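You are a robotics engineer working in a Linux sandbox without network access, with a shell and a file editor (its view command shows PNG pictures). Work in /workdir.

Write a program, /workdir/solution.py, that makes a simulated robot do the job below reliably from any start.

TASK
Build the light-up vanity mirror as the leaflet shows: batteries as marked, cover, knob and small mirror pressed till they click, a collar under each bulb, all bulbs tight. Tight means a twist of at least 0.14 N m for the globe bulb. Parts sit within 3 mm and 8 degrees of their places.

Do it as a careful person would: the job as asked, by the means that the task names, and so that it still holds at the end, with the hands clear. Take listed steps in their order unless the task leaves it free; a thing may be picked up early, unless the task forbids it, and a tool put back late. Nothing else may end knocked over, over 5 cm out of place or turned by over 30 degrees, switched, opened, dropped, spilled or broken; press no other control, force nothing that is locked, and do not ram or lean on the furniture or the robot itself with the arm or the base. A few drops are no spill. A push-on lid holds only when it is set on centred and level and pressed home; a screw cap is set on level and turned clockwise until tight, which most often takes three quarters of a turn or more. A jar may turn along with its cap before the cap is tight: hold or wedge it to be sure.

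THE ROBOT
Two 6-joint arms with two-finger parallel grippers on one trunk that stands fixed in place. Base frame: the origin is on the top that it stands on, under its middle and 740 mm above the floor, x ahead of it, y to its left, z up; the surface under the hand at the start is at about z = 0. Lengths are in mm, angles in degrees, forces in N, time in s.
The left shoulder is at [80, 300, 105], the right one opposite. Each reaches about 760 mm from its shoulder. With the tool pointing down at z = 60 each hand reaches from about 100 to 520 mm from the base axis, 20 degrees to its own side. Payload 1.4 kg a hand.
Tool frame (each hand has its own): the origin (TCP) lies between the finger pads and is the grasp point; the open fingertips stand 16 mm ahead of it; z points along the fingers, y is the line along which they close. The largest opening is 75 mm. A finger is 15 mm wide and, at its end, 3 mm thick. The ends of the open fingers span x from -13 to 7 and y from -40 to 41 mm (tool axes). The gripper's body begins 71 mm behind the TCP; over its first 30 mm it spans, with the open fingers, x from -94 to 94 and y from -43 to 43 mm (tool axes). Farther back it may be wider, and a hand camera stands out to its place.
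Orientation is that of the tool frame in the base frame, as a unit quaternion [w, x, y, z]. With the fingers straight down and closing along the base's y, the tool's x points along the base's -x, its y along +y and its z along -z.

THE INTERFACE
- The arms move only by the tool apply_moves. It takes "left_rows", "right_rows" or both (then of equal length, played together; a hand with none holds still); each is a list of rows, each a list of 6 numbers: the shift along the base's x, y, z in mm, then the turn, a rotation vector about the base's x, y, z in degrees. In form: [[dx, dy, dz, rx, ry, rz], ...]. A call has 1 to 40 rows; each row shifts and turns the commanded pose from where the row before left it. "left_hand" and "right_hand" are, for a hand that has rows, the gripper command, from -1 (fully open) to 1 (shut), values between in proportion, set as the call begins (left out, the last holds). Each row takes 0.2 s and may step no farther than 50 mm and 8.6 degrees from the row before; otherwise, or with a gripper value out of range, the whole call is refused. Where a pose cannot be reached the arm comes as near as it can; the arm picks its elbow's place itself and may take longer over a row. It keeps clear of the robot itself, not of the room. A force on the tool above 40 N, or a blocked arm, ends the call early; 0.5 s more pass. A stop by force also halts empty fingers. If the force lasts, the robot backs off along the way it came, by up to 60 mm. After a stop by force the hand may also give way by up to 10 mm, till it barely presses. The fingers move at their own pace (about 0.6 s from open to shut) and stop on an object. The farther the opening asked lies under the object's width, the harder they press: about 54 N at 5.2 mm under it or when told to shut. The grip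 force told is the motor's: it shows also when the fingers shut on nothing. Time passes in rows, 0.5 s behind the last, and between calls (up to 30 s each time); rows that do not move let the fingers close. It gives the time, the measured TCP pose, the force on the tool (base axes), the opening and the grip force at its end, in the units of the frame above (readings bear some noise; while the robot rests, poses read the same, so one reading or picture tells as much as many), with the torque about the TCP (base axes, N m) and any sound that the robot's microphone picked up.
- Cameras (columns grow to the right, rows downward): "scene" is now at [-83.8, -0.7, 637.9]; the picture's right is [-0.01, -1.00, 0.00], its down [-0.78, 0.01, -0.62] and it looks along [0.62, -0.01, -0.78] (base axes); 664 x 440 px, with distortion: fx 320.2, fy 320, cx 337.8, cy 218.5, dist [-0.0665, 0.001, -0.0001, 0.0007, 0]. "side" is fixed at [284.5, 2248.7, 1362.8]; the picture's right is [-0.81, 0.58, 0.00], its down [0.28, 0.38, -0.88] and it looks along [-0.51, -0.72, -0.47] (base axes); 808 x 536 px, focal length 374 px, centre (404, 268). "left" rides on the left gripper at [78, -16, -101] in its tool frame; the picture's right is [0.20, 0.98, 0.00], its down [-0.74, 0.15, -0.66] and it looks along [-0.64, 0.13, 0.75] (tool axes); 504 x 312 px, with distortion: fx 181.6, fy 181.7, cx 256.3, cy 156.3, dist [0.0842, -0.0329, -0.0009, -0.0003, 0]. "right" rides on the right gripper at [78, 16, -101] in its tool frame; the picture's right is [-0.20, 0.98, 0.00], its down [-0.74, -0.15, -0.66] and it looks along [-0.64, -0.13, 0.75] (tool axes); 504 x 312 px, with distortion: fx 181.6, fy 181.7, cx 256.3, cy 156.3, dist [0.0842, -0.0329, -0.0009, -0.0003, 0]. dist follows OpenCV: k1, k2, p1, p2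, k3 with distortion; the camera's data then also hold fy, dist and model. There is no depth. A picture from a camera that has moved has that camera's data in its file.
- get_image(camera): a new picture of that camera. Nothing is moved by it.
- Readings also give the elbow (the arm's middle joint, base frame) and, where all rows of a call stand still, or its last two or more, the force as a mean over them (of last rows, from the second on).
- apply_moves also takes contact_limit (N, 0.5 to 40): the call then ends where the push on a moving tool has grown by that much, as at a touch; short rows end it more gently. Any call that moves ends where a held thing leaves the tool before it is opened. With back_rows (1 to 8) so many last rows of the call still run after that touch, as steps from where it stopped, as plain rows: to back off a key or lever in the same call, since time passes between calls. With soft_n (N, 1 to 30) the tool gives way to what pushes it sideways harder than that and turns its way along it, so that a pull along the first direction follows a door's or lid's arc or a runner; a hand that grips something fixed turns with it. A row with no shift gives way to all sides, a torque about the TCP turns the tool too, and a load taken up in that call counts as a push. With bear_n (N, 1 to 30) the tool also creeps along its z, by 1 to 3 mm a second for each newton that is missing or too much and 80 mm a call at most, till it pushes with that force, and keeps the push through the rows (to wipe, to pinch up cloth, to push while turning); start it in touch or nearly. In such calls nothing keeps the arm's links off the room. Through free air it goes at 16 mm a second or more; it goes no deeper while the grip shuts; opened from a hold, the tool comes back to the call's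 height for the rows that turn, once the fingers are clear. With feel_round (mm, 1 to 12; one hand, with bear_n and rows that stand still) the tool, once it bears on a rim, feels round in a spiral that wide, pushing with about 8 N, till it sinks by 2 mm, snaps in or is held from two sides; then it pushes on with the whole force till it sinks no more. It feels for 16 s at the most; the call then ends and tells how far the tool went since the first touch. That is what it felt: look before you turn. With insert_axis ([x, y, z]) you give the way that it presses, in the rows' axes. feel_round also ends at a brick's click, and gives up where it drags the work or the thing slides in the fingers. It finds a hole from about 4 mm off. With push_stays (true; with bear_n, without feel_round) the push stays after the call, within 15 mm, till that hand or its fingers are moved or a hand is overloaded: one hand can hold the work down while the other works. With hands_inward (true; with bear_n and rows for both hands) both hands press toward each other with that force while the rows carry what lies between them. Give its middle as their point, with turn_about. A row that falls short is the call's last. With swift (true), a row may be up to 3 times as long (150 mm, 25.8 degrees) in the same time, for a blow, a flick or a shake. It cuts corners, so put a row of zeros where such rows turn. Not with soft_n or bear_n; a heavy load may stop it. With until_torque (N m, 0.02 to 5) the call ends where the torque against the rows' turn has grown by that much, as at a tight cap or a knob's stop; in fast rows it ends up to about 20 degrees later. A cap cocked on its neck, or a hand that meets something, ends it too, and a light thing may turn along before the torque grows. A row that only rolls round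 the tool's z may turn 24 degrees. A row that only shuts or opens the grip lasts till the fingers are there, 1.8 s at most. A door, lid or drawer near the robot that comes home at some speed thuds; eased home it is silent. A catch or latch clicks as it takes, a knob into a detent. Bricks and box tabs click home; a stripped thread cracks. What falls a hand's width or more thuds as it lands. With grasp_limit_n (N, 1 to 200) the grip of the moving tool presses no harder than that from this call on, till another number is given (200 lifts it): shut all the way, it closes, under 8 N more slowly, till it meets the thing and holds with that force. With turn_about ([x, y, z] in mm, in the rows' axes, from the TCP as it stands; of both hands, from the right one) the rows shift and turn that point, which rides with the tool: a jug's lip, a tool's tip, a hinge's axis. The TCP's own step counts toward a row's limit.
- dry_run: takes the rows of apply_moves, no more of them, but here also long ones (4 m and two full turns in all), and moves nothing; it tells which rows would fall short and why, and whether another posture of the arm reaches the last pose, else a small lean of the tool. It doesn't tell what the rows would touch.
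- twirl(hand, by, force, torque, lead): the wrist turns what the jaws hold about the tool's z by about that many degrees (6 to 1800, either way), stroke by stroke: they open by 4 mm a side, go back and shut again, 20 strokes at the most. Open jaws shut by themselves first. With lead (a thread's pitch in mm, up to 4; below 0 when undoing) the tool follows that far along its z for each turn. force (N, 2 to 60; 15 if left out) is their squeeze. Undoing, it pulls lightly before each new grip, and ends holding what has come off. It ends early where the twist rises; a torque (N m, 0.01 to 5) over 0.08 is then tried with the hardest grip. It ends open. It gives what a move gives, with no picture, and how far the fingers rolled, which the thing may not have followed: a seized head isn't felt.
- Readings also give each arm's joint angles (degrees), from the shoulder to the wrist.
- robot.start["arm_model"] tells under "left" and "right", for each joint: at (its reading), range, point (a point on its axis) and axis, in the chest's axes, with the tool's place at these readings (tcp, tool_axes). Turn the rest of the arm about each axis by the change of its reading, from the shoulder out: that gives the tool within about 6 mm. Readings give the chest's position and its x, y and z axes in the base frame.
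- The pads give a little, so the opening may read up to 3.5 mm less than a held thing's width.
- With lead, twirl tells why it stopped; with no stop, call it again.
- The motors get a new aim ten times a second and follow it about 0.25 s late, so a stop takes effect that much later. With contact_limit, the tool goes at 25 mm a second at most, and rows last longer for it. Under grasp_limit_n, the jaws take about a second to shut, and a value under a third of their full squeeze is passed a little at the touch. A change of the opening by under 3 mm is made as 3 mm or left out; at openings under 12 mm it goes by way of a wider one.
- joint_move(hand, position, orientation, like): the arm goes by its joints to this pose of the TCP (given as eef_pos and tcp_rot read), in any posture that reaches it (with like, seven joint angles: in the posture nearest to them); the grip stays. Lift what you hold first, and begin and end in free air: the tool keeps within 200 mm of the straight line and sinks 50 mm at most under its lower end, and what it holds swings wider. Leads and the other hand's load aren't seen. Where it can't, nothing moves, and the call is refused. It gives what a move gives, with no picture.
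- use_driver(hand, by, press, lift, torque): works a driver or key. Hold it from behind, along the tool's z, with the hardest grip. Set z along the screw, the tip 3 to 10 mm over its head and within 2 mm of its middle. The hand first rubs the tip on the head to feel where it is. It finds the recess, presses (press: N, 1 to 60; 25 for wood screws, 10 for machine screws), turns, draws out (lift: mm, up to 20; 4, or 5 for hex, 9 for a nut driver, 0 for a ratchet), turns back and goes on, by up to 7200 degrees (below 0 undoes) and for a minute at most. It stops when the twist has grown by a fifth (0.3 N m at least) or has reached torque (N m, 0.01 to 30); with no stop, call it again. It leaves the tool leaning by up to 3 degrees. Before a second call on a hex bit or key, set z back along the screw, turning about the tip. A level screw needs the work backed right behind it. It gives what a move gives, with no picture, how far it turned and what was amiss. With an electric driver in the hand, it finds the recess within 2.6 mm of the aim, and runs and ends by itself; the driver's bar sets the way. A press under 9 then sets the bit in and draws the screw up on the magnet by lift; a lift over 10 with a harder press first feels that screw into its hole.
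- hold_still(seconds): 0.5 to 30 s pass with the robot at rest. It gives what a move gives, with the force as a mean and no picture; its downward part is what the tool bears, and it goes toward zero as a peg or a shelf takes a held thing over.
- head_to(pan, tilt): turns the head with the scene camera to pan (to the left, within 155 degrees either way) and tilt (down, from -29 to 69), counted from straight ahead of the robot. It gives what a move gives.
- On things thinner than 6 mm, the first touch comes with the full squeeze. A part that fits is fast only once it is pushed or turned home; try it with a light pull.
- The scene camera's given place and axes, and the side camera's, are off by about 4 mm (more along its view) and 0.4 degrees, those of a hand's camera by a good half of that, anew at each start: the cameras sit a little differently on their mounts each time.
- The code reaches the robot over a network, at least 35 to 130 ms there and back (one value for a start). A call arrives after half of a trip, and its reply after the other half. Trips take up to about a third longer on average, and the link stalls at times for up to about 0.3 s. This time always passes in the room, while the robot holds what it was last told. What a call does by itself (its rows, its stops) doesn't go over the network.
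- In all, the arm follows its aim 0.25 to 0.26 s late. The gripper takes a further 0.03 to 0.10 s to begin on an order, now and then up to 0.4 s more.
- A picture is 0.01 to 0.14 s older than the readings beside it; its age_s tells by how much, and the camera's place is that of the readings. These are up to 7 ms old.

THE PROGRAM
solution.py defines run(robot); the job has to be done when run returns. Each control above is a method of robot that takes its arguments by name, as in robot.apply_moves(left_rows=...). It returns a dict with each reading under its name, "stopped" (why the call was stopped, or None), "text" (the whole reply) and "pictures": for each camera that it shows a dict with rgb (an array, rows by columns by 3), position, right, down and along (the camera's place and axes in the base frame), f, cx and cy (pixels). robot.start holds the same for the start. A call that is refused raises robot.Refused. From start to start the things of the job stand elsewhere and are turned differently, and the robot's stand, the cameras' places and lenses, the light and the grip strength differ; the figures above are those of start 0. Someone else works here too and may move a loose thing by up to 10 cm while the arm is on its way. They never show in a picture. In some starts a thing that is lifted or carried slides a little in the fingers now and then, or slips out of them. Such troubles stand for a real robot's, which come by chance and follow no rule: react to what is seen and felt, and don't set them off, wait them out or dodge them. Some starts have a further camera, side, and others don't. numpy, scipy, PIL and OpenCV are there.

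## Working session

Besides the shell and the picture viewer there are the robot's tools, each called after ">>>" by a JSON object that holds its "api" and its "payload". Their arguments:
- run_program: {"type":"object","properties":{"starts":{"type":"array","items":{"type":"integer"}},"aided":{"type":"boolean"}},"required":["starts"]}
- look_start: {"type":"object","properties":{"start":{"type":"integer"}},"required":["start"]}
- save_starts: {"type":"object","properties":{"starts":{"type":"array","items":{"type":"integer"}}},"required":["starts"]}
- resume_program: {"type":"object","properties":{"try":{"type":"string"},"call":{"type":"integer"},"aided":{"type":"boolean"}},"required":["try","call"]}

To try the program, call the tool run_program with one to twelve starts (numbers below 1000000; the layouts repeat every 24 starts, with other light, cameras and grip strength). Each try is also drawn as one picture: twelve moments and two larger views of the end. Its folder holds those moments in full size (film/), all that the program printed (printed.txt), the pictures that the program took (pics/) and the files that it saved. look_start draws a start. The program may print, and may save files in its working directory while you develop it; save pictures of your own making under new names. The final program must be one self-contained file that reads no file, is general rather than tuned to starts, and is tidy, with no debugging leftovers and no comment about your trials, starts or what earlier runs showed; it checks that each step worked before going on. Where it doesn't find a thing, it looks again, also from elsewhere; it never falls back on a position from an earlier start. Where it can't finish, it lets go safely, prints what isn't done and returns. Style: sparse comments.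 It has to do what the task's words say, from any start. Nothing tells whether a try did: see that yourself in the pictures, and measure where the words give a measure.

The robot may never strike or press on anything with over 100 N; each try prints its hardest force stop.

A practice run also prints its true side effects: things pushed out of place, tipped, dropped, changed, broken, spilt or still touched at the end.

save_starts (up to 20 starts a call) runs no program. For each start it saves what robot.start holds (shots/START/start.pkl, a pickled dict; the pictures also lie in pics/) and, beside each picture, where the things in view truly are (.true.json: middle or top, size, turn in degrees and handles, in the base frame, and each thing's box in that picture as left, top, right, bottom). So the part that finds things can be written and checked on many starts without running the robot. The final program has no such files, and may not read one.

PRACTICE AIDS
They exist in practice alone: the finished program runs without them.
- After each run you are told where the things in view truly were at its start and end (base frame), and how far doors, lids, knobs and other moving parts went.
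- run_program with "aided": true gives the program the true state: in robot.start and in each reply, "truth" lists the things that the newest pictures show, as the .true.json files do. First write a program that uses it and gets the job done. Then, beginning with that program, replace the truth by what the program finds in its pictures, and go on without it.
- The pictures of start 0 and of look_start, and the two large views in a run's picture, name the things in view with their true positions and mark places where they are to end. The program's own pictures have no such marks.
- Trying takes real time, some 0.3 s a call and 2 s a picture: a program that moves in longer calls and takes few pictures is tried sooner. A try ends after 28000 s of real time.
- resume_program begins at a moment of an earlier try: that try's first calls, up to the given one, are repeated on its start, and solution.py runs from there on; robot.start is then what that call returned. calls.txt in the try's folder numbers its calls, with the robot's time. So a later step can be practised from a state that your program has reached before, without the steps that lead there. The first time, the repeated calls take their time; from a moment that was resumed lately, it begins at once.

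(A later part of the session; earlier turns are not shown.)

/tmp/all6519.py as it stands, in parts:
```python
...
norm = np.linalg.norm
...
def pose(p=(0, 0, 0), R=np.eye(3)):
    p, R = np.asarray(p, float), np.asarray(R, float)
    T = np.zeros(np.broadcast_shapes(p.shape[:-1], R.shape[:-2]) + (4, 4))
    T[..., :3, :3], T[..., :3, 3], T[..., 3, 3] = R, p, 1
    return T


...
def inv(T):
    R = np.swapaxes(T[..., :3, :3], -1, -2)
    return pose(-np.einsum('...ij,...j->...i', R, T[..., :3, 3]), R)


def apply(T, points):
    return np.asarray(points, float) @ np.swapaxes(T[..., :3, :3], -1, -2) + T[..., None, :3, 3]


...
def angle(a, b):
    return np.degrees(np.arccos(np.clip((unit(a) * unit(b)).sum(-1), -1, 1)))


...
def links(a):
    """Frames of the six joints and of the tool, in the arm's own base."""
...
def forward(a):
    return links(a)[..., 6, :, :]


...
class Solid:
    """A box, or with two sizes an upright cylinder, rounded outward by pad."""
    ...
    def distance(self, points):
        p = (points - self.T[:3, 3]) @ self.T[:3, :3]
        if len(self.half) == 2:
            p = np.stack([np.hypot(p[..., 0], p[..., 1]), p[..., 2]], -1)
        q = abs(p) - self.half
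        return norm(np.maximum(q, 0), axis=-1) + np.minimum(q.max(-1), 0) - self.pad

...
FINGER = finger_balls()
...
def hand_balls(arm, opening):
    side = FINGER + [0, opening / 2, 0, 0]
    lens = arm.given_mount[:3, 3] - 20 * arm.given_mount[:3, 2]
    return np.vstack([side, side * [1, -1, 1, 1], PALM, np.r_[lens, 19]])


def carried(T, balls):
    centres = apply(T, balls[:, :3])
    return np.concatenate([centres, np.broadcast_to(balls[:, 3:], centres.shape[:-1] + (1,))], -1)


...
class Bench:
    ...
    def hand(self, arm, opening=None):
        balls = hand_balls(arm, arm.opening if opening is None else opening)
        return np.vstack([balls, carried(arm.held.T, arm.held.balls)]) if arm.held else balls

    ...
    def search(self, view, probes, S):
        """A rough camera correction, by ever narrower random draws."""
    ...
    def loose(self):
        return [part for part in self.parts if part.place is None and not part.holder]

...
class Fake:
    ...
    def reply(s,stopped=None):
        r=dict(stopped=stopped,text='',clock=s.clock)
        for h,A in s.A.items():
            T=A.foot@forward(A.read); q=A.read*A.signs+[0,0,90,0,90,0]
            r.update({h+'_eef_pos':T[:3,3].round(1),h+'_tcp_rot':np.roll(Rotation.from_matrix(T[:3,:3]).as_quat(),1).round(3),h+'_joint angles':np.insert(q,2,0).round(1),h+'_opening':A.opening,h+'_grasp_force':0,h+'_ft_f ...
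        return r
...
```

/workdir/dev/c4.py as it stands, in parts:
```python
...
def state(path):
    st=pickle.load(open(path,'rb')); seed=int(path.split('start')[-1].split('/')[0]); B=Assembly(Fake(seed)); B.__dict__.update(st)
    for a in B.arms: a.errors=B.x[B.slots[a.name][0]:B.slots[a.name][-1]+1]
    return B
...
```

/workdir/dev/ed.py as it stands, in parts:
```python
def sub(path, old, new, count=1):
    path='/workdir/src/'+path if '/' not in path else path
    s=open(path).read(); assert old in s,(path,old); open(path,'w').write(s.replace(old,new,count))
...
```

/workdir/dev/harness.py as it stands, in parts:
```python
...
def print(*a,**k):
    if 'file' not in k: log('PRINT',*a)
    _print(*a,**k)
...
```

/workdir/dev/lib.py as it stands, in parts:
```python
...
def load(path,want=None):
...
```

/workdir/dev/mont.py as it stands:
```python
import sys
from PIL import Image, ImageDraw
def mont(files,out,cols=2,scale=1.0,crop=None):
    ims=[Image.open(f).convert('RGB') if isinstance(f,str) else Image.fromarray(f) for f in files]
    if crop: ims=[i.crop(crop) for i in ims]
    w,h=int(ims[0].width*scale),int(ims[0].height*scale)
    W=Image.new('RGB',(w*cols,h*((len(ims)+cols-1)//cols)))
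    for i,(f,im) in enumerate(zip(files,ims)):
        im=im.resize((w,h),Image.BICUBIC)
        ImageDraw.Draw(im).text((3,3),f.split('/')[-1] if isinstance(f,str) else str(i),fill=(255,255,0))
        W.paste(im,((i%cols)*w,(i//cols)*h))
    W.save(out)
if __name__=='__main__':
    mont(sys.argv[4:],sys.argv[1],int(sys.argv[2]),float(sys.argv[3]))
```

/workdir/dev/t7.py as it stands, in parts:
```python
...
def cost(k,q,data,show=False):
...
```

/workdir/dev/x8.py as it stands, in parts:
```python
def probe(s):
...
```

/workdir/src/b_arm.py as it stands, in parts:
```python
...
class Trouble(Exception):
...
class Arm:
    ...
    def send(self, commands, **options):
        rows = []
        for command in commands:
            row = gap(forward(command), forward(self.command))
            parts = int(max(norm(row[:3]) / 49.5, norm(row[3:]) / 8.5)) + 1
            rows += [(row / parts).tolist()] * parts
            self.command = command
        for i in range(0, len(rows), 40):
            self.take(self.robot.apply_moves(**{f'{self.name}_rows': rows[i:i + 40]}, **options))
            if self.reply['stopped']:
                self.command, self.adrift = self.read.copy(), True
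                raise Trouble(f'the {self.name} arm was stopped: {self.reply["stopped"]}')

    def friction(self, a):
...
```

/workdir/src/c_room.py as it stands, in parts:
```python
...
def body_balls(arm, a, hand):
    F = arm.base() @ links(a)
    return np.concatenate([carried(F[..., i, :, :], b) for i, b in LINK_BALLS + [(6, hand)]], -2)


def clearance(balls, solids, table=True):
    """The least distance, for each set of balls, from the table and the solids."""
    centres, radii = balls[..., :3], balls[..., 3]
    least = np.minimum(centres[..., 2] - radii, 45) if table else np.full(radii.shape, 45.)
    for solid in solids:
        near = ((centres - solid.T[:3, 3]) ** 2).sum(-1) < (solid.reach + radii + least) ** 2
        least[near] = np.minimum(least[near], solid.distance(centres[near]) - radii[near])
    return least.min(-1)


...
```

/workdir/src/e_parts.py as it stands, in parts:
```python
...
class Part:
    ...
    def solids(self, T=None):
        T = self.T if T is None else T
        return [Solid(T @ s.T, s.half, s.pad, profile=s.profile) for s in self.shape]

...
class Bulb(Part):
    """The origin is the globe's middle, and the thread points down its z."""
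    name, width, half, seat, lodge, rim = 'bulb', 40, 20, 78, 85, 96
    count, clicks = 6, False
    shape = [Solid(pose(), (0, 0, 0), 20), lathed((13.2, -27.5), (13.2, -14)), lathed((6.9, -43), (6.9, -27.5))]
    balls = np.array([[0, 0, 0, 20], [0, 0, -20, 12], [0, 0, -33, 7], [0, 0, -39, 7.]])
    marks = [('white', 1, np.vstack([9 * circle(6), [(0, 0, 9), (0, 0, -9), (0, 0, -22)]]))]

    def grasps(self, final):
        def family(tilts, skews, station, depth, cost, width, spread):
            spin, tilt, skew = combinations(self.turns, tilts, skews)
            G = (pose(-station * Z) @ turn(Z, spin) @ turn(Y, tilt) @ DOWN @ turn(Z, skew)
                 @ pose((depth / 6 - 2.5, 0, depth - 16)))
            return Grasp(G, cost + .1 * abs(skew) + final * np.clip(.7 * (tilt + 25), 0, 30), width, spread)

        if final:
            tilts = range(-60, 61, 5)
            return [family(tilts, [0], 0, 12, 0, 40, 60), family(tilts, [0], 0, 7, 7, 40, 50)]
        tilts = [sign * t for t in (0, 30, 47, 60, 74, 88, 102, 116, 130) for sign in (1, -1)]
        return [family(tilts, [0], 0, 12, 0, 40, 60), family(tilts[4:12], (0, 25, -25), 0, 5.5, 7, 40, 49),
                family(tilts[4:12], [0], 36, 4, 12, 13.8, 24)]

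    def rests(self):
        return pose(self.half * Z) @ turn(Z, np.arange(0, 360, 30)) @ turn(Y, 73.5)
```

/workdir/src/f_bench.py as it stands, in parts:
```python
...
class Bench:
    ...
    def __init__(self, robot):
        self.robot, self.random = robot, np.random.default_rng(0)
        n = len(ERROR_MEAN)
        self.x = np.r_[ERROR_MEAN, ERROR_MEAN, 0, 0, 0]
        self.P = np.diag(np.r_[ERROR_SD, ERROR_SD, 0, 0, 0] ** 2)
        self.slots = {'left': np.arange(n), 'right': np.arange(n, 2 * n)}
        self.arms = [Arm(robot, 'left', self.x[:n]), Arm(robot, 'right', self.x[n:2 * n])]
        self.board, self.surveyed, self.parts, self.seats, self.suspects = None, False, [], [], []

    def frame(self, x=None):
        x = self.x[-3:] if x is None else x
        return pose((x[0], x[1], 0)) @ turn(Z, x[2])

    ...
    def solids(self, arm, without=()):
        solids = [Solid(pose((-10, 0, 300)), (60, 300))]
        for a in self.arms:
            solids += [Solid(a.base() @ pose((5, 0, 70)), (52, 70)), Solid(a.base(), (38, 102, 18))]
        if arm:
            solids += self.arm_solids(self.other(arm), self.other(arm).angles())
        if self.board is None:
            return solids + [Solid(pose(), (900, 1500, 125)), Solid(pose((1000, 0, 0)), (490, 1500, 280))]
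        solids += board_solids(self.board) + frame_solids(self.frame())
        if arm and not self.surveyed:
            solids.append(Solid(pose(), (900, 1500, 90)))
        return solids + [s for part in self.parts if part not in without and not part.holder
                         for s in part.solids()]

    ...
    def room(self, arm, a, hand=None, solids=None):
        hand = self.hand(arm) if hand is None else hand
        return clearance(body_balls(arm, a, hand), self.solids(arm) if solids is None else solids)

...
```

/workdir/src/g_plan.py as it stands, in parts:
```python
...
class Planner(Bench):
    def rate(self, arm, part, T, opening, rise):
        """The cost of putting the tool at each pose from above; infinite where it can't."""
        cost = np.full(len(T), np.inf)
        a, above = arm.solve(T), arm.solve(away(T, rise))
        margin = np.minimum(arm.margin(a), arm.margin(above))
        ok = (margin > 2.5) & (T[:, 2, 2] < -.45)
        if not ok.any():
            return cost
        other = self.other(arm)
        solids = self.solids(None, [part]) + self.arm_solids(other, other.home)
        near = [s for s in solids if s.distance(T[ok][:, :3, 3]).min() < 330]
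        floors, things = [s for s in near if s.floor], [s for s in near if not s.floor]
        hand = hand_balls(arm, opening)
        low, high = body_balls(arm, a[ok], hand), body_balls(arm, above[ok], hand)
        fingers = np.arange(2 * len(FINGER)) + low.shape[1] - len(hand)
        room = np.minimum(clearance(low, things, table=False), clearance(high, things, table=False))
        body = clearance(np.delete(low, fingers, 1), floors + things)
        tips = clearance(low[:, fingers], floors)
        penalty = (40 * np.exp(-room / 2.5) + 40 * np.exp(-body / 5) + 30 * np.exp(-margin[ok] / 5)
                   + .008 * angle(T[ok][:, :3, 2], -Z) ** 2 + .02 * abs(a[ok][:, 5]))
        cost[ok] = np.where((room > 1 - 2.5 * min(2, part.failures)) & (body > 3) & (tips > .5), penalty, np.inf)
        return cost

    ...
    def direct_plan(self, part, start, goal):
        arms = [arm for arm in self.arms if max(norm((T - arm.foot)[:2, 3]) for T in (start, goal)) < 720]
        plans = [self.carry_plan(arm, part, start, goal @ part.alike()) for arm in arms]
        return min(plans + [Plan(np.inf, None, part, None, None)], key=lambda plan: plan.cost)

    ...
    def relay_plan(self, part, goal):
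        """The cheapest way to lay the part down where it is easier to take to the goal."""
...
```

```bash
cd /workdir; cat dev/lib.py dev/c4.py dev/show.py dev/p1.py dev/ed.py; cat > dev/c7.py <<'E'
exec(open('dev/lib.py').read())
exec(open('dev/c4.py').read().split("if __name__")[0]) if False else None
import re
P=pickle.load(open('runs/027_start0/probe.pkl','rb'))
A=np.array([a for a,t in P]); bad=np.array([bool(re.search(r'row (\d, )*8 ',t)) and 'body' in t for a,t in P]); anyb=np.array(['body' in t for a,t in P])
print(bad.sum(),anyb.sum())
T=forward(A)
np.set_printoptions(precision=0,suppress=True,linewidth=200)
for a,t,(_,tx) in list(zip(A[anyb],T[anyb],[p for p,b in zip(P,anyb) if b]))[:50]: print(a,t[:3,3],'r %.0f'%norm(t[:2,3]),re.search(r'row [\d, ]+',tx).group(0),re.search(r'short by [\d.]+',tx).group(0))
E
python dev/c7.py
```

```text
import sys,time,pickle,glob,os
os.chdir('/workdir'); sys.path.insert(0,'dev')
_f=f'/tmp/all{os.getpid()}.py'; open(_f,'w').write(''.join(open(f).read() for f in sorted(glob.glob('src/[a-z]_*.py'))+['dev/fake.py']).replace('~keep','np.logical_not(keep)')); exec(compile(open(_f).read(),_f,'exec'))
np.set_printoptions(precision=2,suppress=True,linewidth=220)
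from mont import mont
from PIL import Image
import types
sys.modules['kit']=_m=types.ModuleType('kit'); _m.__dict__.update({c.__name__:c for c in (Battery,Cover,Knob,Mirror,Collar,Bulb,Arm,Seat,Grasp)})
def load(path,want=None):
    if not path.startswith('runs'): path='runs/%03d_start%s'%(int(path.split('/')[0]),path.split('/')[1])
    D=pickle.load(open(path+'/log.pkl','rb')); seed=int(path.split('start')[-1]); R=Fake(seed); B=Assembly(R)
    B.x[:]=D['x'];B.P=D['P'];B.board=D['board']; V={}; B.surveyed=True
    for a,w,l,m in zip(B.arms,D['white'],D['lens'],D['mount']): a.white,a.lens,a.given_mount=w,l,m
    fs=sorted((f for f in glob.glob(path+'/pics/*.png') if not os.path.basename(f).startswith('000_')),key=lambda f:int(os.path.basename(f).split('_')[0]))
    fs=fs[len(fs)-len(D['views']):] if len(fs)>=len(D['views']) else fs
    for d,f in zip(D['views'],fs):
        if want and not want(d): continue
        rgb=np.array(Image.open(f).convert('RGB'))
        a=B.arms[d['h']=='right']; v=View(a,rgb,d['T']); v.raw=rgb; v.depth=cv2.imdecode(d['depth'],-1).astype(np.float32); v.file=f
        for k in ('state','opening','local','quality','truth','n','fits','held','mount'): setattr(v,k,d[k])
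        v.frame=d.get('frame'); v.extra=d.get('extra'); V[v.n]=v
    B.W=B.board@inv(R.F); B.F=R.F
    return D,B,V
def draw(v,pts=(),scale=1,mask=False,crop=None,text=''):
    im=v.raw.copy()
    if mask: im[v.depth<1000,2]=160
    im=cv2.resize(im,None,fx=scale,fy=scale,interpolation=cv2.INTER_CUBIC)
    for P,c in pts:
        for u in (v.project(P) if P.shape[-1]==3 else P).reshape(-1,2): cv2.circle(im,tuple((((u+.5)*scale-.5)*8).astype(int)),6,c,-1,cv2.LINE_AA,3)
    if crop is not None:
        u=(v.project(np.array(crop[0]))+.5)*scale; h=crop[1]; im=cv2.getRectSubPix(im,(2*h,2*h),(float(round(u[0]))+.5,float(round(u[1]))+.5))
    if text: cv2.putText(im,text,(2,im.shape[0]-4),0,.4,(255,255,0))
    return im
NAMES={'globe bulb':'Bulb','dimmer knob':'Knob','battery':'Battery','magnifying mirror':'Mirror','battery cover':'Cover','bulb collar':'Collar'}
def centre(p,T=None):
    T=p.T if T is None else T
    return apply(T,[(0,0,-13 if isinstance(p,Bulb) else 0)])[0]
def marks_of(v,p,T=None):
    P,t,o=p.outline(p.T if T is None else T,v.T[:3,3]); f,nn,st,shown=v.edges(P,t,o,'tones',0,2); r=((f-v.project(P))*nn).sum(1); g=st>.022
    return [(P[g&(abs(r)<.7)],(0,255,0)),(P[g&(abs(r)>=.7)],(0,120,255)),(P[shown&~g],(255,0,0))]
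def fitcrop(v,scale=3,h=130,k=0,outline=True,full=False):
    if not v.fits: return draw(v,[],scale,crop=None if full else (v.T[:3,3]+v.T[:3,2]*100,h),text=str(v.n))
    n,Tc,sh=v.fits[k]; p=globals()[n](v.T@Tc)
    return draw(v,marks_of(v,p) if outline else [],scale,crop=None if full else (centre(p),h),text=f'{v.n} {n} {sh:.2f} reg{v.local is not None}')
exec(open('dev/lib.py').read())
def state(path):
    st=pickle.load(open(path,'rb')); seed=int(path.split('start')[-1].split('/')[0]); B=Assembly(Fake(seed)); B.__dict__.update(st)
    for a in B.arms: a.errors=B.x[B.slots[a.name][0]:B.slots[a.name][-1]+1]
    return B
if __name__=='__main__':
    B=state('runs/023_start5/110.state')
    for p in B.loose(): print(p.name,'%.2f'%p.score,(inv(B.frame())@p.T)[:3,3].round(),heading(p.T[:3,0]).round())
exec(open('dev/lib.py').read())
ims=[]; kw=eval('dict('+(sys.argv[2] if len(sys.argv)>2 else '')+')'); cols=kw.pop('cols',5)
for path,idx in eval(sys.argv[1]).items():
    D,B,V=load(path,lambda d:d['n'] in idx); ims+=[fitcrop(V[i],**kw) for i in idx if i in V]
mont(ims,'v/a.png',cols,1)
# planner dry test on the true poses of all layouts
exec(open('dev/lib.py').read())
import json
def true_parts(s):
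    T={}
    for f in glob.glob(f'shots/{s}/pics/*.true.json'):
        for t in json.load(open(f))['things']:
            if t['name'] in NAMES: T[(t['name'],tuple(t['centre']))]=t
    out=[]
    for t in T.values():
        k=globals()[NAMES[t['name']]]
        if k is Bulb: out.append(k(pose(t['centre'])@turn(Z,t['yaw'])@turn(Y,t['tilt'])@pose(13*Z)))
        else: out.append(k(pose(t['centre'])@turn(Z,t['yaw'])))
    return out
def setup(s):
    R=Fake(s); B=Assembly(R); B.x[-3:]=(*FR[s],0); B.board=B.frame(); B.surveyed=True; B.parts=true_parts(s)
    B.seats=[Seat(Battery,xy,-90) for xy in BAYS]+[Seat(Cover,HOLDER,90),Seat(Knob,SHAFT),Seat(Mirror,PEG)]+[Seat(k,xy) for k in (Collar,Bulb) for xy in SOCKETS]
    return B
if __name__=='__main__':
  for s in eval(sys.argv[1]):
    B=setup(s); t0=time.time(); line=[]
    for seat in B.seats:
        if not [p for p in B.loose() if isinstance(p,seat.kind)]: continue
        txt=seat.kind.__name__[:3]
        for k in range(4):
            try: plan,final=B.choose(seat)
            except Trouble: txt+='!'; continue
            p=plan.part; txt+='%s%s%.0f[%.0f](%.0f,%.0f)'%(':' if final else '~',plan.arm.name[0].upper(),plan.cost,plan.grasp.spread,angle((p.T@plan.grasp.T)[:3,2],-Z),angle((plan.goal@plan.grasp.T)[:3,2],-Z))
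            p.T=plan.goal
            if final:
                p.place=inv(B.frame())@p.T
                if seat.kind is Bulb:
                    m,G=max((B.sweep_plan(a,p) for a in B.arms),key=lambda o:o[0]); txt+='s%s'%('X' if G is None else '%d/%.0f'%(5*len(G)-5,angle(G[0][:3,2],-Z)))
                break
        else: txt+='FAIL'+str([p.T[:2,3].round() for p in B.loose() if isinstance(p,seat.kind)])
        if not final or '~' in txt or '!' in txt or plan.cost>33: line.append(txt)
        if 'FAIL' in txt: B.parts=[p for p in B.parts if p.place is not None or not isinstance(p,seat.kind)]
    print(s,'%.0fs'%(time.time()-t0),' '.join(line),flush=True)
def sub(path, old, new, count=1):
    path='/workdir/src/'+path if '/' not in path else path
    s=open(path).read(); assert old in s,(path,old); open(path,'w').write(s.replace(old,new,count))
def between(path, a, b, new):
    path='/workdir/src/'+path if '/' not in path else path
    s=open(path).read(); i=s.index(a); j=s.index(b,i+1) if b else len(s); open(path,'w').write(s[:i]+new+s[j:])
110 110
[-25.  -9.  57.  61. -42.  64.] [  53. -115.   19.] r 127 row 8  short by 8.0
[-122.    2.   42.   75.    2.  110.] [ -37. -148.   25.] r 153 row 7, 8  short by 18.0
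[ 38. -49.  50.  78.  11.  10.] [32. 74. 95.] r 81 row 7, 8  short by 17.0
[-119.   -7.   51.   67.   46.   -1.] [  58. -142.   77.] r 153 row 7, 8  short by 14.0
[ 39. -10.  43.  82.  37. -29.] [ 14. 118. 100.] r 118 row 8  short by 10.0
[33. 11. 40. 84.  4. 77.] [50. 98. 49.] r 110 row 8  short by 9.0
[-24. -49.  72.  37.  12.  35.] [164.  -8.  19.] r 164 row 7, 8  short by 25.0
[-96. -23.  51.  82. -25.  72.] [-39. -60.  62.] r 72 row 7, 8  short by 9.0
[-131.   14.   33.   83.   25.  -28.] [ -38. -123.   69.] r 129 row 7, 8  short by 32.0
[ 27. -55.  57.  64.  47.  13.] [ 17. 154. 127.] r 155 row 7, 8  short by 16.0
[ 95.  23.  33.  82. -23.  11.] [ 46. 113.  55.] r 122 row 8  short by 8.0
[ -6.  -2.  57.  67. -40.  70.] [ 62. -83.  18.] r 103 row 8  short by 12.0
[ 64. -25.  46.  81.  12. -55.] [36. 74. 79.] r 82 row 8  short by 16.0
[-84. -32.  54.  77.  -9.  86.] [ 27. -83.  50.] r 87 row 8  short by 34.0
[ 98. -15.  52.  68. -19.  -9.] [47. 92. 51.] r 104 row 8  short by 25.0
[ 86. -49.  72.  51. -44.  79.] [ 93. 119.  21.] r 150 row 8  short by 29.0
[ 37. -24.  53.  79. -34.  -1.] [ 93. -47.  92.] r 105 row 8  short by 19.0
[102. -10.  64.  63. -45. -76.] [127. 113.  64.] r 170 row 7, 8  short by 4.0
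[ 82.  -6.  40.  87. -42.  20.] [111.  72. 123.] r 132 row 8  short by 5.0
[-92. -38.  55.  74. -16.  81.] [  -9. -100.   54.] r 100 row 8  short by 36.0
[  6. -23.  56.  69.   7. 110.] [115.  75.  33.] r 137 row 8  short by 13.0
[-30. -21.  61.  60. -29. -69.] [  30. -153.   48.] r 156 row 8  short by 5.0
[-27.   8.  49.  85.  15.  63.] [85. 47. 70.] r 97 row 8  short by 5.0
[133.  20.  36.  79. -10. -18.] [-38. 101.  46.] r 108 row 8  short by 24.0
[ 38.  16.  43.  79.  15. -45.] [46. 52. 39.] r 69 row 8  short by 35.0
[-45. -25.  54.  44. -11.  -3.] [ 101. -152.   39.] r 183 row 8  short by 17.0
[-98. -44.  64.  35.  30.  -7.] [  53. -190.   65.] r 197 row 7, 8  short by 26.0
[-35. -51.  64.  72.  49.  19.] [109.  89.  99.] r 141 row 8  short by 9.0
[ 48. -75.  65.  60.  35.  19.] [-18. 140.  93.] r 141 row 6, 7, 8  short by 26.0
[106.   5.  52.  62. -35. -96.] [ 86. 171.  28.] r 191 row 8  short by 17.0
[122. -23.  66.  63. -28. -75.] [ 61. 123.  35.] r 137 row 7, 8  short by 5.0
[-130.    6.   47.   84.   32.   63.] [  36. -145.   90.] r 149 row 7, 8  short by 21.0
[ -1. -17.  57.  41. -23.  -3.] [163. -69.  17.] r 177 row 8  short by 4.0
[  4. -26.  50.  67.   5.  20.] [104.  37.  59.] r 110 row 8  short by 30.0
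[-84. -15.  49.  81.  -2. -52.] [-34. -68.  67.] r 76 row 8  short by 43.0
[-31.   0.  45.  79. -13.  46.] [ 62. -46.  54.] r 77 row 8  short by 9.0
[ 33. -46.  55.  60. -26.  47.] [141.  38.  76.] r 146 row 8  short by 17.0
[-108.  -46.   61.   75.   48. -100.] [  64. -112.   64.] r 129 row 8  short by 16.0
[ 70. -51.  63.  66.  -3.  91.] [  8. 125.  44.] r 125 row 8  short by 35.0
[ 19. -28.  52.  74.  -3.  22.] [64. 30. 60.] r 71 row 7, 8  short by 17.0
[-42. -26.  52.  58.  25.  20.] [152. -23.  66.] r 154 row 8  short by 11.0
[-12.  11.  48.  73. -22. -57.] [  63. -112.   42.] r 128 row 8  short by 5.0
[ 88. -26.  68.  44. -28. -86.] [121. 133.  22.] r 179 row 8  short by 15.0
[19.  2. 53. 70. 37. -1.] [ 28. 114.  56.] r 118 row 7, 8  short by 23.0
[59. 13. 44. 81. 24. 13.] [-27. 101.  71.] r 104 row 7, 8  short by 17.0
[52. 15. 38. 76. -4. 73.] [ 51. 114.  20.] r 125 row 8  short by 5.0
[-122.  -51.   63.   62.   28.   98.] [  30. -170.   87.] r 173 row 8  short by 16.0
[101.   9.  40.  72. -14.  65.] [-21. 122.  20.] r 124 row 8  short by 27.0
[ 98. -24.  43.  86. -17.  26.] [ 21.  67. 102.] r 70 row 8  short by 18.0
[ 43. -14.  61.  63.  25.  50.] [-17. 121.  36.] r 122 row 7, 8  short by 12.0
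```

```bash
cd /workdir; cat > dev/c7.py <<'E'
exec(open('dev/c4.py').read().split("if __name__")[0])
import re
from scipy.optimize import differential_evolution, minimize
P=pickle.load(open('runs/027_start0/probe.pkl','rb'))
A=np.array([a for a,t in P]); bad=np.array(['body' in t for a,t in P])
B=state('runs/023_start0/479.state'); arm=B.arms[0]
F=links(A); hand=hand_balls(arm,75)
H=carried(F[:,6],hand)
nf=2*len(FINGER)
def seg(p,a,b):
    d=b-a; t=np.clip(((p-a[:,None])*d[:,None]).sum(-1)/(d*d).sum(-1)[:,None],0,1); return norm(p-a[:,None]-t[...,None]*d[:,None],axis=-1)
o=np.zeros((len(A),3))
for name,sl in (('fingers',slice(0,nf)),('palm',slice(nf,nf+9)),('motor',slice(nf+9,nf+11)),('cam',slice(nf+11,None)),('all',slice(0,None))):
    h=H[:,sl]
    d0=(seg(h[...,:3],o,o+105*Z)-h[...,3]).min(1); d1=(seg(h[...,:3],F[:,1,:3,3],F[:,2,:3,3])-h[...,3]).min(1)
    print(name,'base: bad',np.percentile(d0[bad],[0,50,90,100]).round(),'ok',np.percentile(d0[~bad],[0,2,10,50]).round(),'| upper: bad',np.percentile(d1[bad],[0,50,90,100]).round(),'ok',np.percentile(d1[~bad],[0,2,10,50]).round())
d=np.minimum(d0,d1)
print(np.sort(d[bad])[::-1][:30].round(),np.sort(d[~bad])[:60].round())
W=carried(arm.foot@F[:,6],hand); mast=(norm(W[...,:2]-[-10,0],axis=-1)-W[...,3]).min(1)
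for i in np.flatnonzero(bad)[np.argsort(-d[bad])][:16]: print(A[i].round(),(arm.foot@F[i,6])[:3,3].round(),d0[i].round(),d1[i].round(),mast[i].round(),re.search(r'short by [\d.]+',P[i][1]).group(0))
E
python dev/c7.py
```

```text
fingers base: bad [ 33.  67. 109. 311.] ok [ 47.  65.  80. 134.] | upper: bad [ 18.  62. 102. 220.] ok [ 38.  50.  67. 122.]
palm base: bad [ 47.  87. 136. 331.] ok [ 55.  78. 101. 156.] | upper: bad [ 35.  70. 112. 225.] ok [ 47.  61.  83. 132.]
motor base: bad [ 56. 114. 167. 368.] ok [ 62.  89. 125. 183.] | upper: bad [ 36.  97. 141. 223.] ok [ 44.  74. 107. 160.]
cam base: bad [ 36. 108. 199. 274.] ok [ 58.  69.  92. 178.] | upper: bad [-15.  69. 178. 232.] ok [ 29.  41.  61. 143.]
all base: bad [ 33.  57.  84. 274.] ok [ 47.  60.  73. 117.] | upper: bad [-15.  41.  72. 186.] ok [29. 39. 53. 95.]
[186.  86.  84.  82.  81.  79.  76.  76.  73.  73.  72.  71.  70.  69.  68.  65.  62.  62.  62.  60.  59.  57.  57.  56.  56.  55.  55.  55.  55.  52.] [29. 30. 30. 33. 33. 35. 36. 38. 38. 39. 39. 39. 40. 41. 41. 41. 41. 42. 43. 43. 43. 43. 44. 44. 44. 44. 45. 45. 46. 46. 46. 47. 47. 47. 47. 47. 48. 49. 49. 49. 49. 49. 49. 50. 50. 50. 50. 50. 50. 51. 52. 52. 52. 52.
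 52. 53. 53. 53. 53. 53.]
[-76.  45. -13.  83. -38.  55.] [ 68. -37.  18.] 274.0 186.0 46.0 short by 13.0
[101.   9.  40.  72. -14.  65.] [ 39. 422.  20.] 86.0 86.0 388.0 short by 27.0
[52. 15. 38. 76. -4. 73.] [111. 414.  20.] 84.0 88.0 390.0 short by 5.0
[-123.    6.   41.   73.    5.   64.] [ 39. 170.  33.] 89.0 82.0 93.0 short by 20.0
[ 88. -26.  68.  44. -28. -86.] [181. 433.  22.] 81.0 85.0 389.0 short by 15.0
[106.   5.  52.  62. -35. -96.] [146. 471.  28.] 86.0 79.0 393.0 short by 17.0
[-122.    2.   42.   75.    2.  110.] [ 23. 152.  25.] 96.0 76.0 67.0 short by 18.0
[-124.   -0.   41.   79.    5.   82.] [ 39. 167.  53.] 94.0 76.0 97.0 short by 18.0
[-65. -51.  72.  30. -41.  46.] [ 56. 100.  52.] 73.0 77.0 112.0 short by 9.0
[133.  20.  36.  79. -10. -18.] [ 22. 401.  46.] 73.0 80.0 359.0 short by 24.0
[38. 23. 38. 81. 17. 32.] [ 90. 413.  55.] 74.0 72.0 382.0 short by 20.0
[ 80.  18.  35.  85.   0. -71.] [118. 402.  47.] 78.0 71.0 383.0 short by 6.0
[43. -5. 59. 59. 30. 63.] [ 49. 449.  30.] 74.0 70.0 375.0 short by 19.0
[-131.   14.   33.   83.   25.  -28.] [ 21. 177.  69.] 111.0 69.0 63.0 short by 32.0
[-28. -26.  72.  46. -38. -54.] [ 76. 143.  28.] 72.0 68.0 140.0 short by 36.0
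[-12.  11.  48.  73. -22. -57.] [123. 188.  42.] 77.0 65.0 212.0 short by 5.0
```

```bash
cd /workdir; cat >> dev/c7.py <<'E'
print()
short=np.array([float(re.search(r'short by ([\d.]+)',t).group(1)) if b else 0 for (a,t),b in zip(P,bad)])
def model(q):
    ph,pw,pr,m_plate,m_base,m_up,m_mast,bx,cx,cz,cr,px,pz,prr,ux,fx=q
    extra=np.array([[cx,0,cz,cr],[px,0,pz,prr],[(px+cx)/2,0,(pz+cz)/2,prr]])
    h=np.concatenate([H[:,:nf][:,::3]+[0,0,0,fx],H[:,nf:nf+11],carried(F[:,6],extra)],1); c,r=h[...,:3],h[...,3]
    plate=Solid(pose(),(pr,pw,ph)).distance(c)-r-m_plate
    base=Solid(pose((bx,0,60)),(40,60)).distance(c)-r-m_base
    up=seg(c,apply(F[:,1],[(ux,0,0)])[:,0],apply(F[:,1],[(ux,0,264)])[:,0])-r-m_up
    mast=norm(apply(arm.foot,c.reshape(-1,3)).reshape(c.shape)[...,:2]-[-10,0],axis=-1)-r-m_mast
    return np.stack([plate.min(1),base.min(1),up.min(1),mast.min(1)],1)
def loss(q):
    d=model(q).min(1); return np.logaddexp(0,np.where(bad,d,-d)/3).sum()+((q-q0)**2).sum()/800
q0=np.array([18,102,38,15,20,55,60,0,85,-110,25,-78,-80,20,0,0.])
r=minimize(loss,q0,method='L-BFGS-B',options=dict(eps=.05,maxiter=60)); q=r.x
print(dict(zip('ph,pw,pr,m_plate,m_base,m_up,m_mast,bx,cx,cz,cr,px,pz,prr,ux,fx'.split(','),q.round().tolist())),r.fun)
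D=model(q); d=D.min(1); print(np.sort(d[bad])[::-1][:30].round(),np.sort(d[~bad])[:40].round()); print(np.bincount(D.argmin(1)[bad]))
print(hand[-1])
E
python dev/c7.py | tail -6
```

```text
[-12.  11.  48.  73. -22. -57.] [123. 188.  42.] 77.0 65.0 212.0 short by 5.0

{'ph': 47.0, 'pw': 79.0, 'pr': 24.0, 'm_plate': 25.0, 'm_base': 13.0, 'm_up': 48.0, 'm_mast': 51.0, 'bx': -5.0, 'cx': 79.0, 'cz': -118.0, 'cr': 15.0, 'px': -79.0, 'pz': -78.0, 'prr': 20.0, 'ux': -2.0, 'fx': -4.0} 93.65914575865988
[18. 18. 17. 15. 12. 10.  7.  5.  4.  4.  3.  3.  2.  0.  0.  0. -0. -0. -0. -1. -1. -1. -2. -2. -2. -2. -2. -2. -2. -3.] [-16. -11.  -5.  -5.  -3.  -3.  -3.  -3.  -2.  -2.  -2.  -2.  -1.  -1.  -1.  -1.  -1.  -1.  -0.  -0.  -0.   0.   1.   1.   1.   2.   3.   3.   3.   4.   4.   4.   4.   4.   4.   5.   5.   5.   6.   6.]
[58  1 49  2]
[  90.72  -18.83 -115.17   19.  ]
```

```bash
cd /workdir; grep -E '^    (peck|go)|sight|PLAN' runs/027_start0/log.txt | cut -c1-150 | head -60;  grep -E '^    (peck|go)|sight|PLAN' runs/026_start0/log.txt | cut -c1-150 | head -40
```

```text
PLAN bulb left cost 16 spread 60 tilts 15 15 [ 75.1 238.8  57.2  -0.2   0. ] -> [ 97. 138.  78.] 2s call 480
  sight 492 [ 97.4 137.6 108.4] lean 1.7 true [97, 138, 108] y-165 t2 | 65/88 0.72
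  sight 494 [ 97.7 138.2  94. ] lean 0.2 true [98, 138, 93] y-165 t3 | 63/84 0.70
    peck 3 [ 97. 138.  96.] -> [ 97.1 136.7  92.3 -75.3   0.8] [-2.9, 0.4, 0.7]
    peck 3 [ 98.  136.   93.5] -> [ 97.5 135.8  89.1 -74.9   0.9] [-2.4, 1.0, 1.2]
    go [ 96.8 135.3  88.7 -75.1   0.1] [4.0, -0.5, 4.6]
    peck 2 [ 98.5 136.   93.5] -> [ 97.4 135.6  88.7 -75.2   1.5] [-2.2, 1.2, 1.1]
    go [ 96.7 136.7  88.5 -74.7   0.2] [3.1, -0.8, 4.4]
    peck 3 [ 98.5 136.   93.5] -> [ 97.9 135.9  89.2 -74.8   1.3] [-0.4, 0.4, 1.3]
    go [ 97.6 136.9  89.  -75.    0.3] [3.5, -1.0, 4.0]
    peck 3 [ 98.5 137.   93.5] -> [ 97.6 137.6  88.7 -75.1   0.9] [-3.3, -0.3, 1.5]
    go [ 97.  136.9  88.5 -74.9   0.3] [6.9, 0.0, 6.5]
    peck 4 [ 98.5 135.   93.5] -> [ 97.9 135.6  91.8 -75.1   1.3] [-1.0, -0.4, 0.3]
  sight 522 [ 98.  136.3  92.8] lean 1.8 true [98, 136, 92] y-165 t1 | 72/86 0.73
    peck 4 [ 99.  135.   93.5] -> [ 98.8 133.9  92.1 -75.    0.8] [-4.3, 0.0, 0.2]
    peck 3 [ 99.  136.5  93.5] -> [ 97.4 134.6  88.9 -75.1   1.7] [-1.5, 0.9, -0.5]
    go [ 97.4 136.3  87.6 -74.7   0.6] [6.2, -0.3, 4.7]
    peck 4 [ 99.  136.5  93.5] -> [ 97.7 135.8  87.7 -75.1   1.7] [-2.9, 1.5, 0.4]
    go [ 97.4 136.1  87.5 -74.7   0.5] [6.4, -1.0, 5.6]
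    peck 4 [ 99.  136.5  93.5] -> [ 98.6 134.1  92.4 -74.9   1.5] [-1.4, 0.9, 1.0]
    peck 4 [ 99.  136.5  93.5] -> [ 98.3 134.4  89.2 -75.1   1.9] [-1.3, 0.8, -0.9]
    go [ 98.1 135.3  87.7 -74.9   0.5] [8.1, -0.3, 5.4]
    peck 4 [ 99.  136.5  93.5] -> [ 99.  133.9  92.2 -75.3   1.2] [-1.6, 0.6, 2.5]
  sight 553 [ 96.5 136.4  95.1] lean 2.2 true [98, 136, 95] y-165 t0 | 61/91 0.64
    peck 4 [ 99.  136.5  93.5] -> [ 98.4 134.4  88.1 -74.8   1.8] [-2.1, 0.5, -0.4]
    go [ 97.7 134.3  87.9 -74.8   0.4] [3.8, -1.0, 4.0]
    peck 4 [ 99.  136.5  93.5] -> [ 98.2 133.4  89.1 -75.    1.6] [-2.5, 1.1, 0.1]
    go [ 97.3 134.1  88.4 -74.9   0.5] [3.7, 0.1, 4.5]
    peck 4 [ 99.  136.5  93.5] -> [ 99.6 133.4  92.5 -75.    1. ] [-2.9, 0.8, 0.9]
    peck 4 [ 99.  136.5  93.5] -> [ 99.3 133.1  91.9 -74.9   1.3] [-1.2, -0.1, 1.2]
    peck 4 [ 99.  136.5  93.5] -> [ 98.5 134.2  89.1 -75.    1.4] [-3.6, 0.5, -0.5]
    go [ 97.8 134.3  88.1 -74.7   0.3] [2.7, -0.2, 3.5]
    peck 4 [ 99.  136.5  93.5] -> [ 99.2 132.6  92.  -75.    1.2] [-1.9, 0.5, 2.2]
  sight 585 [ 98.4 135.6  93.6] lean 1.9 true [100, 135, 94] y-166 t3 | 70/94 0.69
    peck 4 [ 99.  136.5  93.5] -> [ 99.3 132.8  91.8 -75.2   1.2] [-2.7, 1.2, 0.7]
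    peck 4 [ 99.  136.5  93.5] -> [ 99.6 131.8  92.7 -74.9   1.3] [-2.7, 1.6, 1.0]
    peck 4 [ 99.  136.5  93.5] -> [ 99.1 132.8  92.1 -74.9   1.2] [-4.2, 1.2, 0.2]
    peck 4 [ 99.  136.5  93.5] -> [100.1 132.   92.6 -74.8   0.9] [-0.6, 0.6, 1.6]
    peck 4 [ 99.  136.5  93.5] -> [ 98.9 132.7  91.2 -75.4   1.5] [0.7, 1.6, 1.9]
    peck 4 [ 99.  136.5  93.5] -> [ 98.8 133.8  88.3 -75.3   2. ] [-3.3, 0.3, -0.6]
    go [ 97.8 134.1  87.8 -74.3   0.6] [4.8, 0.2, 3.3]
  sight 613 [ 95.3 135.1  93.7] lean 1.6 true [97, 134, 94] y-166 t3 | 75/99 0.74
PLAN bulb left cost 17 spread 60 tilts 15 15 [ 71.4 240.4  56.7   0.2   0. ] -> [ 97. 138.  78.] 2s call 625
  sight 637 [ 97.  137.8 103. ] lean 1.6 true [99, 136, 103] y-165 t4 | 69/91 0.74
  sight 639 [ 98.1 138.8  92. ] lean 0.4 true [101, 137, 90] y-165 t3 | 65/80 0.64
    peck 4 [ 97. 138.  96.] -> [ 97.2 135.8  89.5 -74.9   1.4] [-1.5, 0.3, 2.3]
    go [ 96.7 136.6  89.1 -74.7   0.3] [2.3, -0.1, 4.2]
    peck 3 [ 97. 138.  96.] -> [ 97.2 137.1  93.  -75.1   0.5] [-2.5, 0.2, 0.3]
    peck 4 [ 97.  138.5  96. ] -> [ 98.2 137.   92.5 -75.2   1. ] [-2.4, 0.8, 0.3]
    peck 4 [ 97.  138.5  96. ] -> [ 97.3 137.2  89.1 -75.1   2. ] [-3.5, 1.7, 0.2]
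    go [ 97.1 137.7  88.7 -74.6   0.5] [6.6, -0.2, 5.9]
    peck 4 [ 96.5 138.5  96. ] -> [ 97.6 136.7  88.9 -75.2   1.2] [-1.5, -0.9, 1.9]
    go [ 97.2 136.6  88.5 -74.7   0.3] [7.3, -1.1, 6.6]
  sight 664 [ 97.3 136.8  73. ] lean 2.4 true [101, 136, 73] y-165 t0 | 42/69 0.60
PLAN bulb right cost 14 spread 60 tilts 25 25 [  76.4 -237.7   56.5    0.6    0. ] -> [  97. -138.   78.] 2s call 802
  sight 815 [  99.3 -139.9  104.6] lean 6.2 true [99, -143, 105] y-31 t4 | 61/81 0.57
  sight 817 [  99.1 -137.6   89.8] lean 3.1 true [98, -141, 90] y-31 t2 | 49/74 0.56
    peck 4 [  97. -138.   96.] -> [  98.7 -138.6   91.8   60.     0.4] [-2.1, 0.0, 1.6]
    go [  98.  -137.7   85.9   60.1    0.3] [4.0, 2.8, 4.7]
  sight 823 [  97.6 -137.5   73.6] lean 1.3 true [97, -140, 73] y-30 t0 | 32/60 0.56
PLAN bulb left cost 14 spread 60 tilts 4 25 [  75.1  238.8   57.2 -119.9   25.8] -> [ 97. 138.  78.] 2s call 479
PLAN bulb left cost 16 spread 60 tilts 25 25 [  74.9  240.    57.4 -120.2    0. ] -> [ 97. 138.  78.] 2s call 485
  sight 497 [ 97.5 139.  106.9] lean 1.7 true [98, 139, 106] y-180 t5 | 59/78 0.74
  sight 499 [ 98.  138.1  92.4] lean 0.7 true [98, 138, 92] y-180 t4 | 55/71 0.64
    peck 2 [ 97. 138.  96.] -> [ 97.3 136.3  91.6 149.9   0.9] [-2.2, 0.2, 0.3]
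    go [ 96.8 137.2  87.  150.9   0.3] [6.3, -0.1, 5.2]
  sight 503 [ 97.1 137.2  73.6] lean 1.2 true [97, 138, 73] y-179 t0 | 45/62 0.60
PLAN bulb right cost 25 spread 60 tilts 20 20 [  75.3 -239.2   56.5 -149.    26.7] -> [  97. -138.   78.] 2s call 524
PLAN bulb right cost 15 spread 60 tilts 25 25 [  75.  -239.5   57.  -148.2    0. ] -> [  97. -138.   78.] 2s call 531
  sight 544 [  97.5 -141.1  104. ] lean 0.5 true [97, -142, 104] y-62 t4 | 62/81 0.60
  sight 546 [  96.8 -137.5   88. ] lean 0.6 true [96, -139, 88] y-62 t4 | 55/74 0.62
    peck 4 [  97. -138.   96.] -> [  98.9 -136.6   91.  -120.2    0.5] [-2.6, -0.8, 0.7]
    go [  97.6 -136.4   87.3 -120.     0.4] [5.8, 2.5, 6.3]
  sight 552 [  97.4 -136.7   74.2] lean 5.4 true [97, -137, 74] y-62 t4 | 38/64 0.62
PLAN bulb left cost 33 spread 60 tilts 25 45 [-182.3  120.4   20.8 -121.3   69.2] -> [  97. -138.   78.] 1s call 617
```

```bash
cd /workdir; grep -v -E '^    (peck|go)' runs/027_start0/log.txt | sed -n '120,175p' | cut -c1-200; grep -n "left the\|leave" runs/02[67]*/log.txt | cut -c1-260
```

```text
   call 889 apply_moves {'stopped in row 3 (right hand)': 'the torque grew by the amount asked; the commanded pose is now the measured one'}
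clock: 1683.8 / left_eef_pos: [270.4, 402.8, 267.4] / left_tcp_rot: [0.321, -0.207, 0.921, 0.078] / left_ft_force: [0.2, -0.3, -0.6] / left_wrist_torque: [0.0, 0.0, 0.0] / left_opening: 52.0 / left_gr
   stroke True rolled -2 tw 0.00 [0.01, 0.02, -0.08] [-2.3, -1.3, -0.2] 38.9 [-2.6 -1.6  2.1]
     turned 1395 true [97, -140, 65] y-30 t0
   call 895 apply_moves {'stopped in row 3 (right hand)': 'the torque grew by the amount asked; the commanded pose is now the measured one'}
clock: 1689.8 / left_eef_pos: [270.4, 402.8, 267.4] / left_tcp_rot: [0.321, -0.207, 0.921, 0.078] / left_ft_force: [-0.4, 0.2, -0.7] / left_wrist_torque: [0.02, -0.03, 0.0] / left_opening: 52.0 / left
   stroke True rolled -2 tw 0.00 [0.01, 0.11, -0.16] [-3.8, -1.8, -1.1] 38.9 [-2.8 -1.4  2.7]
     turned 1397 true [97, -140, 65] y-29 t0
  confirm 900 True 0.57 [-0.   1.9 -0. ] 4.0 true [97, -140, 65] y-29 t0
== seat 14 bulb call 900 clock 1694.4 frame [355.5  69.8  -0.6]
PLAN bulb left cost 28 spread 60 tilts 25 45 [-186.3  118.9   20.8 -120.4   69.2] -> [ 26. 138.  78.] 2s call 900
  spot 904 0.71 [-176.2  126.2   16.3] t73 true [-173, 127, 16] y-32 t74
  spot 906 0.73 [-176.3  126.3   16.5] t73 true [-173, 127, 16] y-32 t74
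   call 907 apply_moves {'left hand out of reach, approached as far as the arm can': "row 2 (row 2: the arm would meet the robot's body; short by 5.0 mm and 0.0 degrees)"}
PRINT trying again: no hold on the bulb
   call 922 apply_moves {'left hand out of reach, approached as far as the arm can': 'row 5 (row 5: joint 4 at its end (1 is at the shoulder); short by 5.0 mm and 0.0 degrees)'}
SCAN 108 call 930 bul70(-186,118,21)
PLAN bulb left cost 41 spread 50 tilts 27 50 [129.9 262.5  28.2  79.3  73.3] -> [ 26. 138.  78.] 74s call 930
  spot 933 0.76 [128.1 249.6  24.1] t65 true [133, 247, 25] y-104 t74
  spot 935 0.69 [128.7 248.1  25. ] t73 true [133, 247, 25] y-104 t74
PRINT trying again: no hold on the bulb
SCAN 105 call 959 bul78(138,259,29)
PLAN bulb left cost 30 spread 60 tilts 21 50 [-186.7  118.4   21.1 -142.9   71.5] -> [ 26. 138.  78.] 2s call 959
  spot 963 0.70 [-176.   126.4   16.8] t73 true [-173, 127, 16] y-32 t74
  spot 965 0.75 [-176.1  126.3   17.1] t73 true [-173, 127, 16] y-32 t74
   call 966 apply_moves {'left hand out of reach, approached as far as the arm can': "row 7 (row 7: the arm would meet the robot's body; short by 4.0 mm and 0.0 degrees)"}
PRINT trying again: no hold on the bulb
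Traceback (most recent call last):
  File "solution.py", line 1945, in run
    try: _run(Spy(robot))
         ~~~~^^^^^^^^^^^^
  File "solution.py", line 1824, in run
    job.fill(seat)
    ~~~~~~~~^^^^^^
  File "solution.py", line 1926, in fill
    super().fill(seat)
    ~~~~~~~~~~~~^^^^^^
  File "solution.py", line 1796, in fill
    self.recover()
    ~~~~~~~~~~~~^^
  File "solution.py", line 1913, in recover
    if TROUBLES>MAXT: raise RuntimeError('too many troubles')
                      ^^^^^^^^^^^^^^^^^^^^^^^^^^^^^^^^^^^^^^^
RuntimeError: too many troubles

END call 979 clock 1872.7 real 1527 cpu 100 {'apply_moves': array([ 412. , 1306.5]), 'get_image': array([81. , 40.1]), 'joint_move': array([7., 4.])}
runs/026_start0/log.txt:32:   call 602 apply_moves stopped in row 16 (right hand): the held thing left the tool; the commanded pose is now the measured one {'stopped in row 16 (right hand)': 'the held thing left the tool; the commanded pose is now the measured
runs/026_start0/log.txt:33:PRINT trying again: the right arm was stopped: stopped in row 16 (right hand): the held thing left the tool; the commanded pose is now the measured one
```

```bash
cd /workdir; cat > /tmp/e.py <<'E'
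exec(open('/workdir/dev/ed.py').read())
sub('c_room.py','''def clearance(balls''','''def inner_room(a, hand):
    """How much nearer the hand may come to the arm's own upper link."""
    F = links(a)
    p = apply(inv(F[..., 1, :, :]) @ F[..., 6, :, :], hand[:, :3])
    p[..., 2] -= np.clip(p[..., 2], 0, 264)
    return (norm(p, axis=-1) - hand[:, 3]).min(-1) - 48


def clearance(balls''')
sub('f_bench.py','''Solid(a.base(), (38, 102, 18))]''','''Solid(a.base(), (24, 79, 47), 25)]''')
sub('f_bench.py','''        return clearance(body_balls(arm, a, hand), self.solids(arm) if solids is None else solids)''',
'''        outer = clearance(body_balls(arm, a, hand), self.solids(arm) if solids is None else solids)
        return np.minimum(outer, inner_room(a, hand) + 10)''')
sub('f_bench.py','''self.parts, self.seats, self.suspects = None, False, [], [], []''','''self.parts, self.seats = None, False, [], []
        self.suspects, self.snags = [], []''')
sub('g_plan.py','''        body = clearance(np.delete(low, fingers, 1), floors + things)
''','''        body = np.minimum(clearance(np.delete(low, fingers, 1), floors + things), inner_room(a[ok], hand))
''')
sub('g_plan.py','''        cost[ok] = np.where(''','''        for snag in self.snags:
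            skew = 90 - abs(90 - angle(T[ok][:, :3, 1], snag[:3, 1]))
            penalty += 45 * np.exp(-(norm((T[ok] - snag)[:, :3, 3], axis=1) / 18) ** 2 - (skew / 20) ** 2)
        cost[ok] = np.where(''')
sub('b_arm.py','''            if self.reply['stopped']:
                self.command, self.adrift = self.read.copy(), True
                raise Trouble(f'the {self.name} arm was stopped: {self.reply["stopped"]}')
''','''            if self.reply['stopped'] or any('out of reach' in key for key in self.reply):
                self.command, self.adrift = self.read.copy(), True
                raise Trouble(f'the {self.name} arm was stopped: {self.reply["stopped"] or "out of reach"}')
''')
sub('e_parts.py',"'bulb', 40, 20, 78, 85, 96","'bulb', 40, 20, 78, 86, 93.5")
E
python /tmp/e.py; grep -h "joints allow\|out of reach" runs/02*/log.txt | cut -c1-250 | sort | uniq -c | sort -rn | head; grep -h -o "[a-z ]*joints allow[^']*" runs/02*/calls.txt runs/02*/printed.txt 2>/dev/null | sort | uniq -c | head -3
cat > /tmp/prof.py <<'E'
exec(open('dev/c4.py').read().split("if __name__")[0])
import cProfile,pstats
B=state('runs/027_start0/900.state'); B.snags=[]
seat=B.seats[14]; goal=B.frame()@seat.T
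for p in B.loose(): print(p.name,(inv(B.frame())@p.T)[:3,3].round(),B.direct_plan(p,p.T,goal).cost)
p=[p for p in B.loose() if p.T[0,3]>450 and p.T[1,3]>300][0]
pr=cProfile.Profile(); pr.enable(); r=B.relay_plan(p,goal); pr.disable(); print(r.cost,r.grasp[1:])
pstats.Stats(pr).sort_stats('cumtime').print_stats(14)
E
python /tmp/prof.py | cut -c1-150
```

```text
      5 PRINT trying again: out of reach
      1    call 966 apply_moves {'left hand out of reach, approached as far as the arm can': "row 7 (row 7: the arm would meet the robot's body; short by 4.0 mm and 0.0 degrees)"}
      1    call 922 apply_moves {'left hand out of reach, approached as far as the arm can': 'row 5 (row 5: joint 4 at its end (1 is at the shoulder); short by 5.0 mm and 0.0 degrees)'}
      1    call 907 apply_moves {'left hand out of reach, approached as far as the arm can': "row 2 (row 2: the arm would meet the robot's body; short by 5.0 mm and 0.0 degrees)"}
      1    call 624 apply_moves None {'left hand out of reach, approached as far as the arm can': "row 4 (row 4: the arm would meet the robot's body; short by 4.0 mm and 0.0 degrees)"}
bulb [ 100. -456.   23.] 43.275021804763774
bulb [-186.  119.   21.] 31.756272951205222
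bulb [ 144. -312.   36.] 64.6118625012983
bulb [ -13. -163.   65.] 28.99386354733048
bulb [ -49. -168.   76.] 16.313351902103996
bulb [  40. -290.   28.] 59.039454245714964
bulb [129. 262.  28.] 40.948873447664525
bulb [103. 101.  74.] 38.56302471188961
41.15947515613266 (np.float64(12.09060624171582), 40, 49)
         4130342 function calls in 7.577 seconds

   Ordered by: cumulative time
   List reduced from 158 to 14 due to restriction <14>

   ncalls  tottime  percall  cumtime  percall filename:lineno(function)
        1    0.000    0.000    7.577    7.577 /tmp/all6645.py:1396(relay_plan)
       65    0.066    0.001    7.508    0.116 /tmp/all6645.py:1341(carry_plan)
       45    0.002    0.000    7.353    0.163 /tmp/all6645.py:1376(direct_plan)
      623    0.158    0.000    7.294    0.012 /tmp/all6645.py:1308(rate)
     2115    1.711    0.001    4.863    0.002 /tmp/all6645.py:394(clearance)
   111800    1.077    0.000    2.395    0.000 /tmp/all6645.py:301(distance)
   344182    2.060    0.000    2.060    0.000 {method 'reduce' of 'numpy.ufunc' objects}
    74256    0.028    0.000    1.479    0.000 {method 'sum' of 'numpy.ndarray' objects}
     1563    0.022    0.000    0.493    0.000 /tmp/all6645.py:381(body_balls)
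   111830    0.040    0.000    0.401    0.000 {method 'max' of 'numpy.ndarray' objects}
      522    0.017    0.000    0.396    0.001 /tmp/all6645.py:945(solids)
    62443    0.157    0.000    0.371    0.000 /tmp/all6645.py:20(pose)
```

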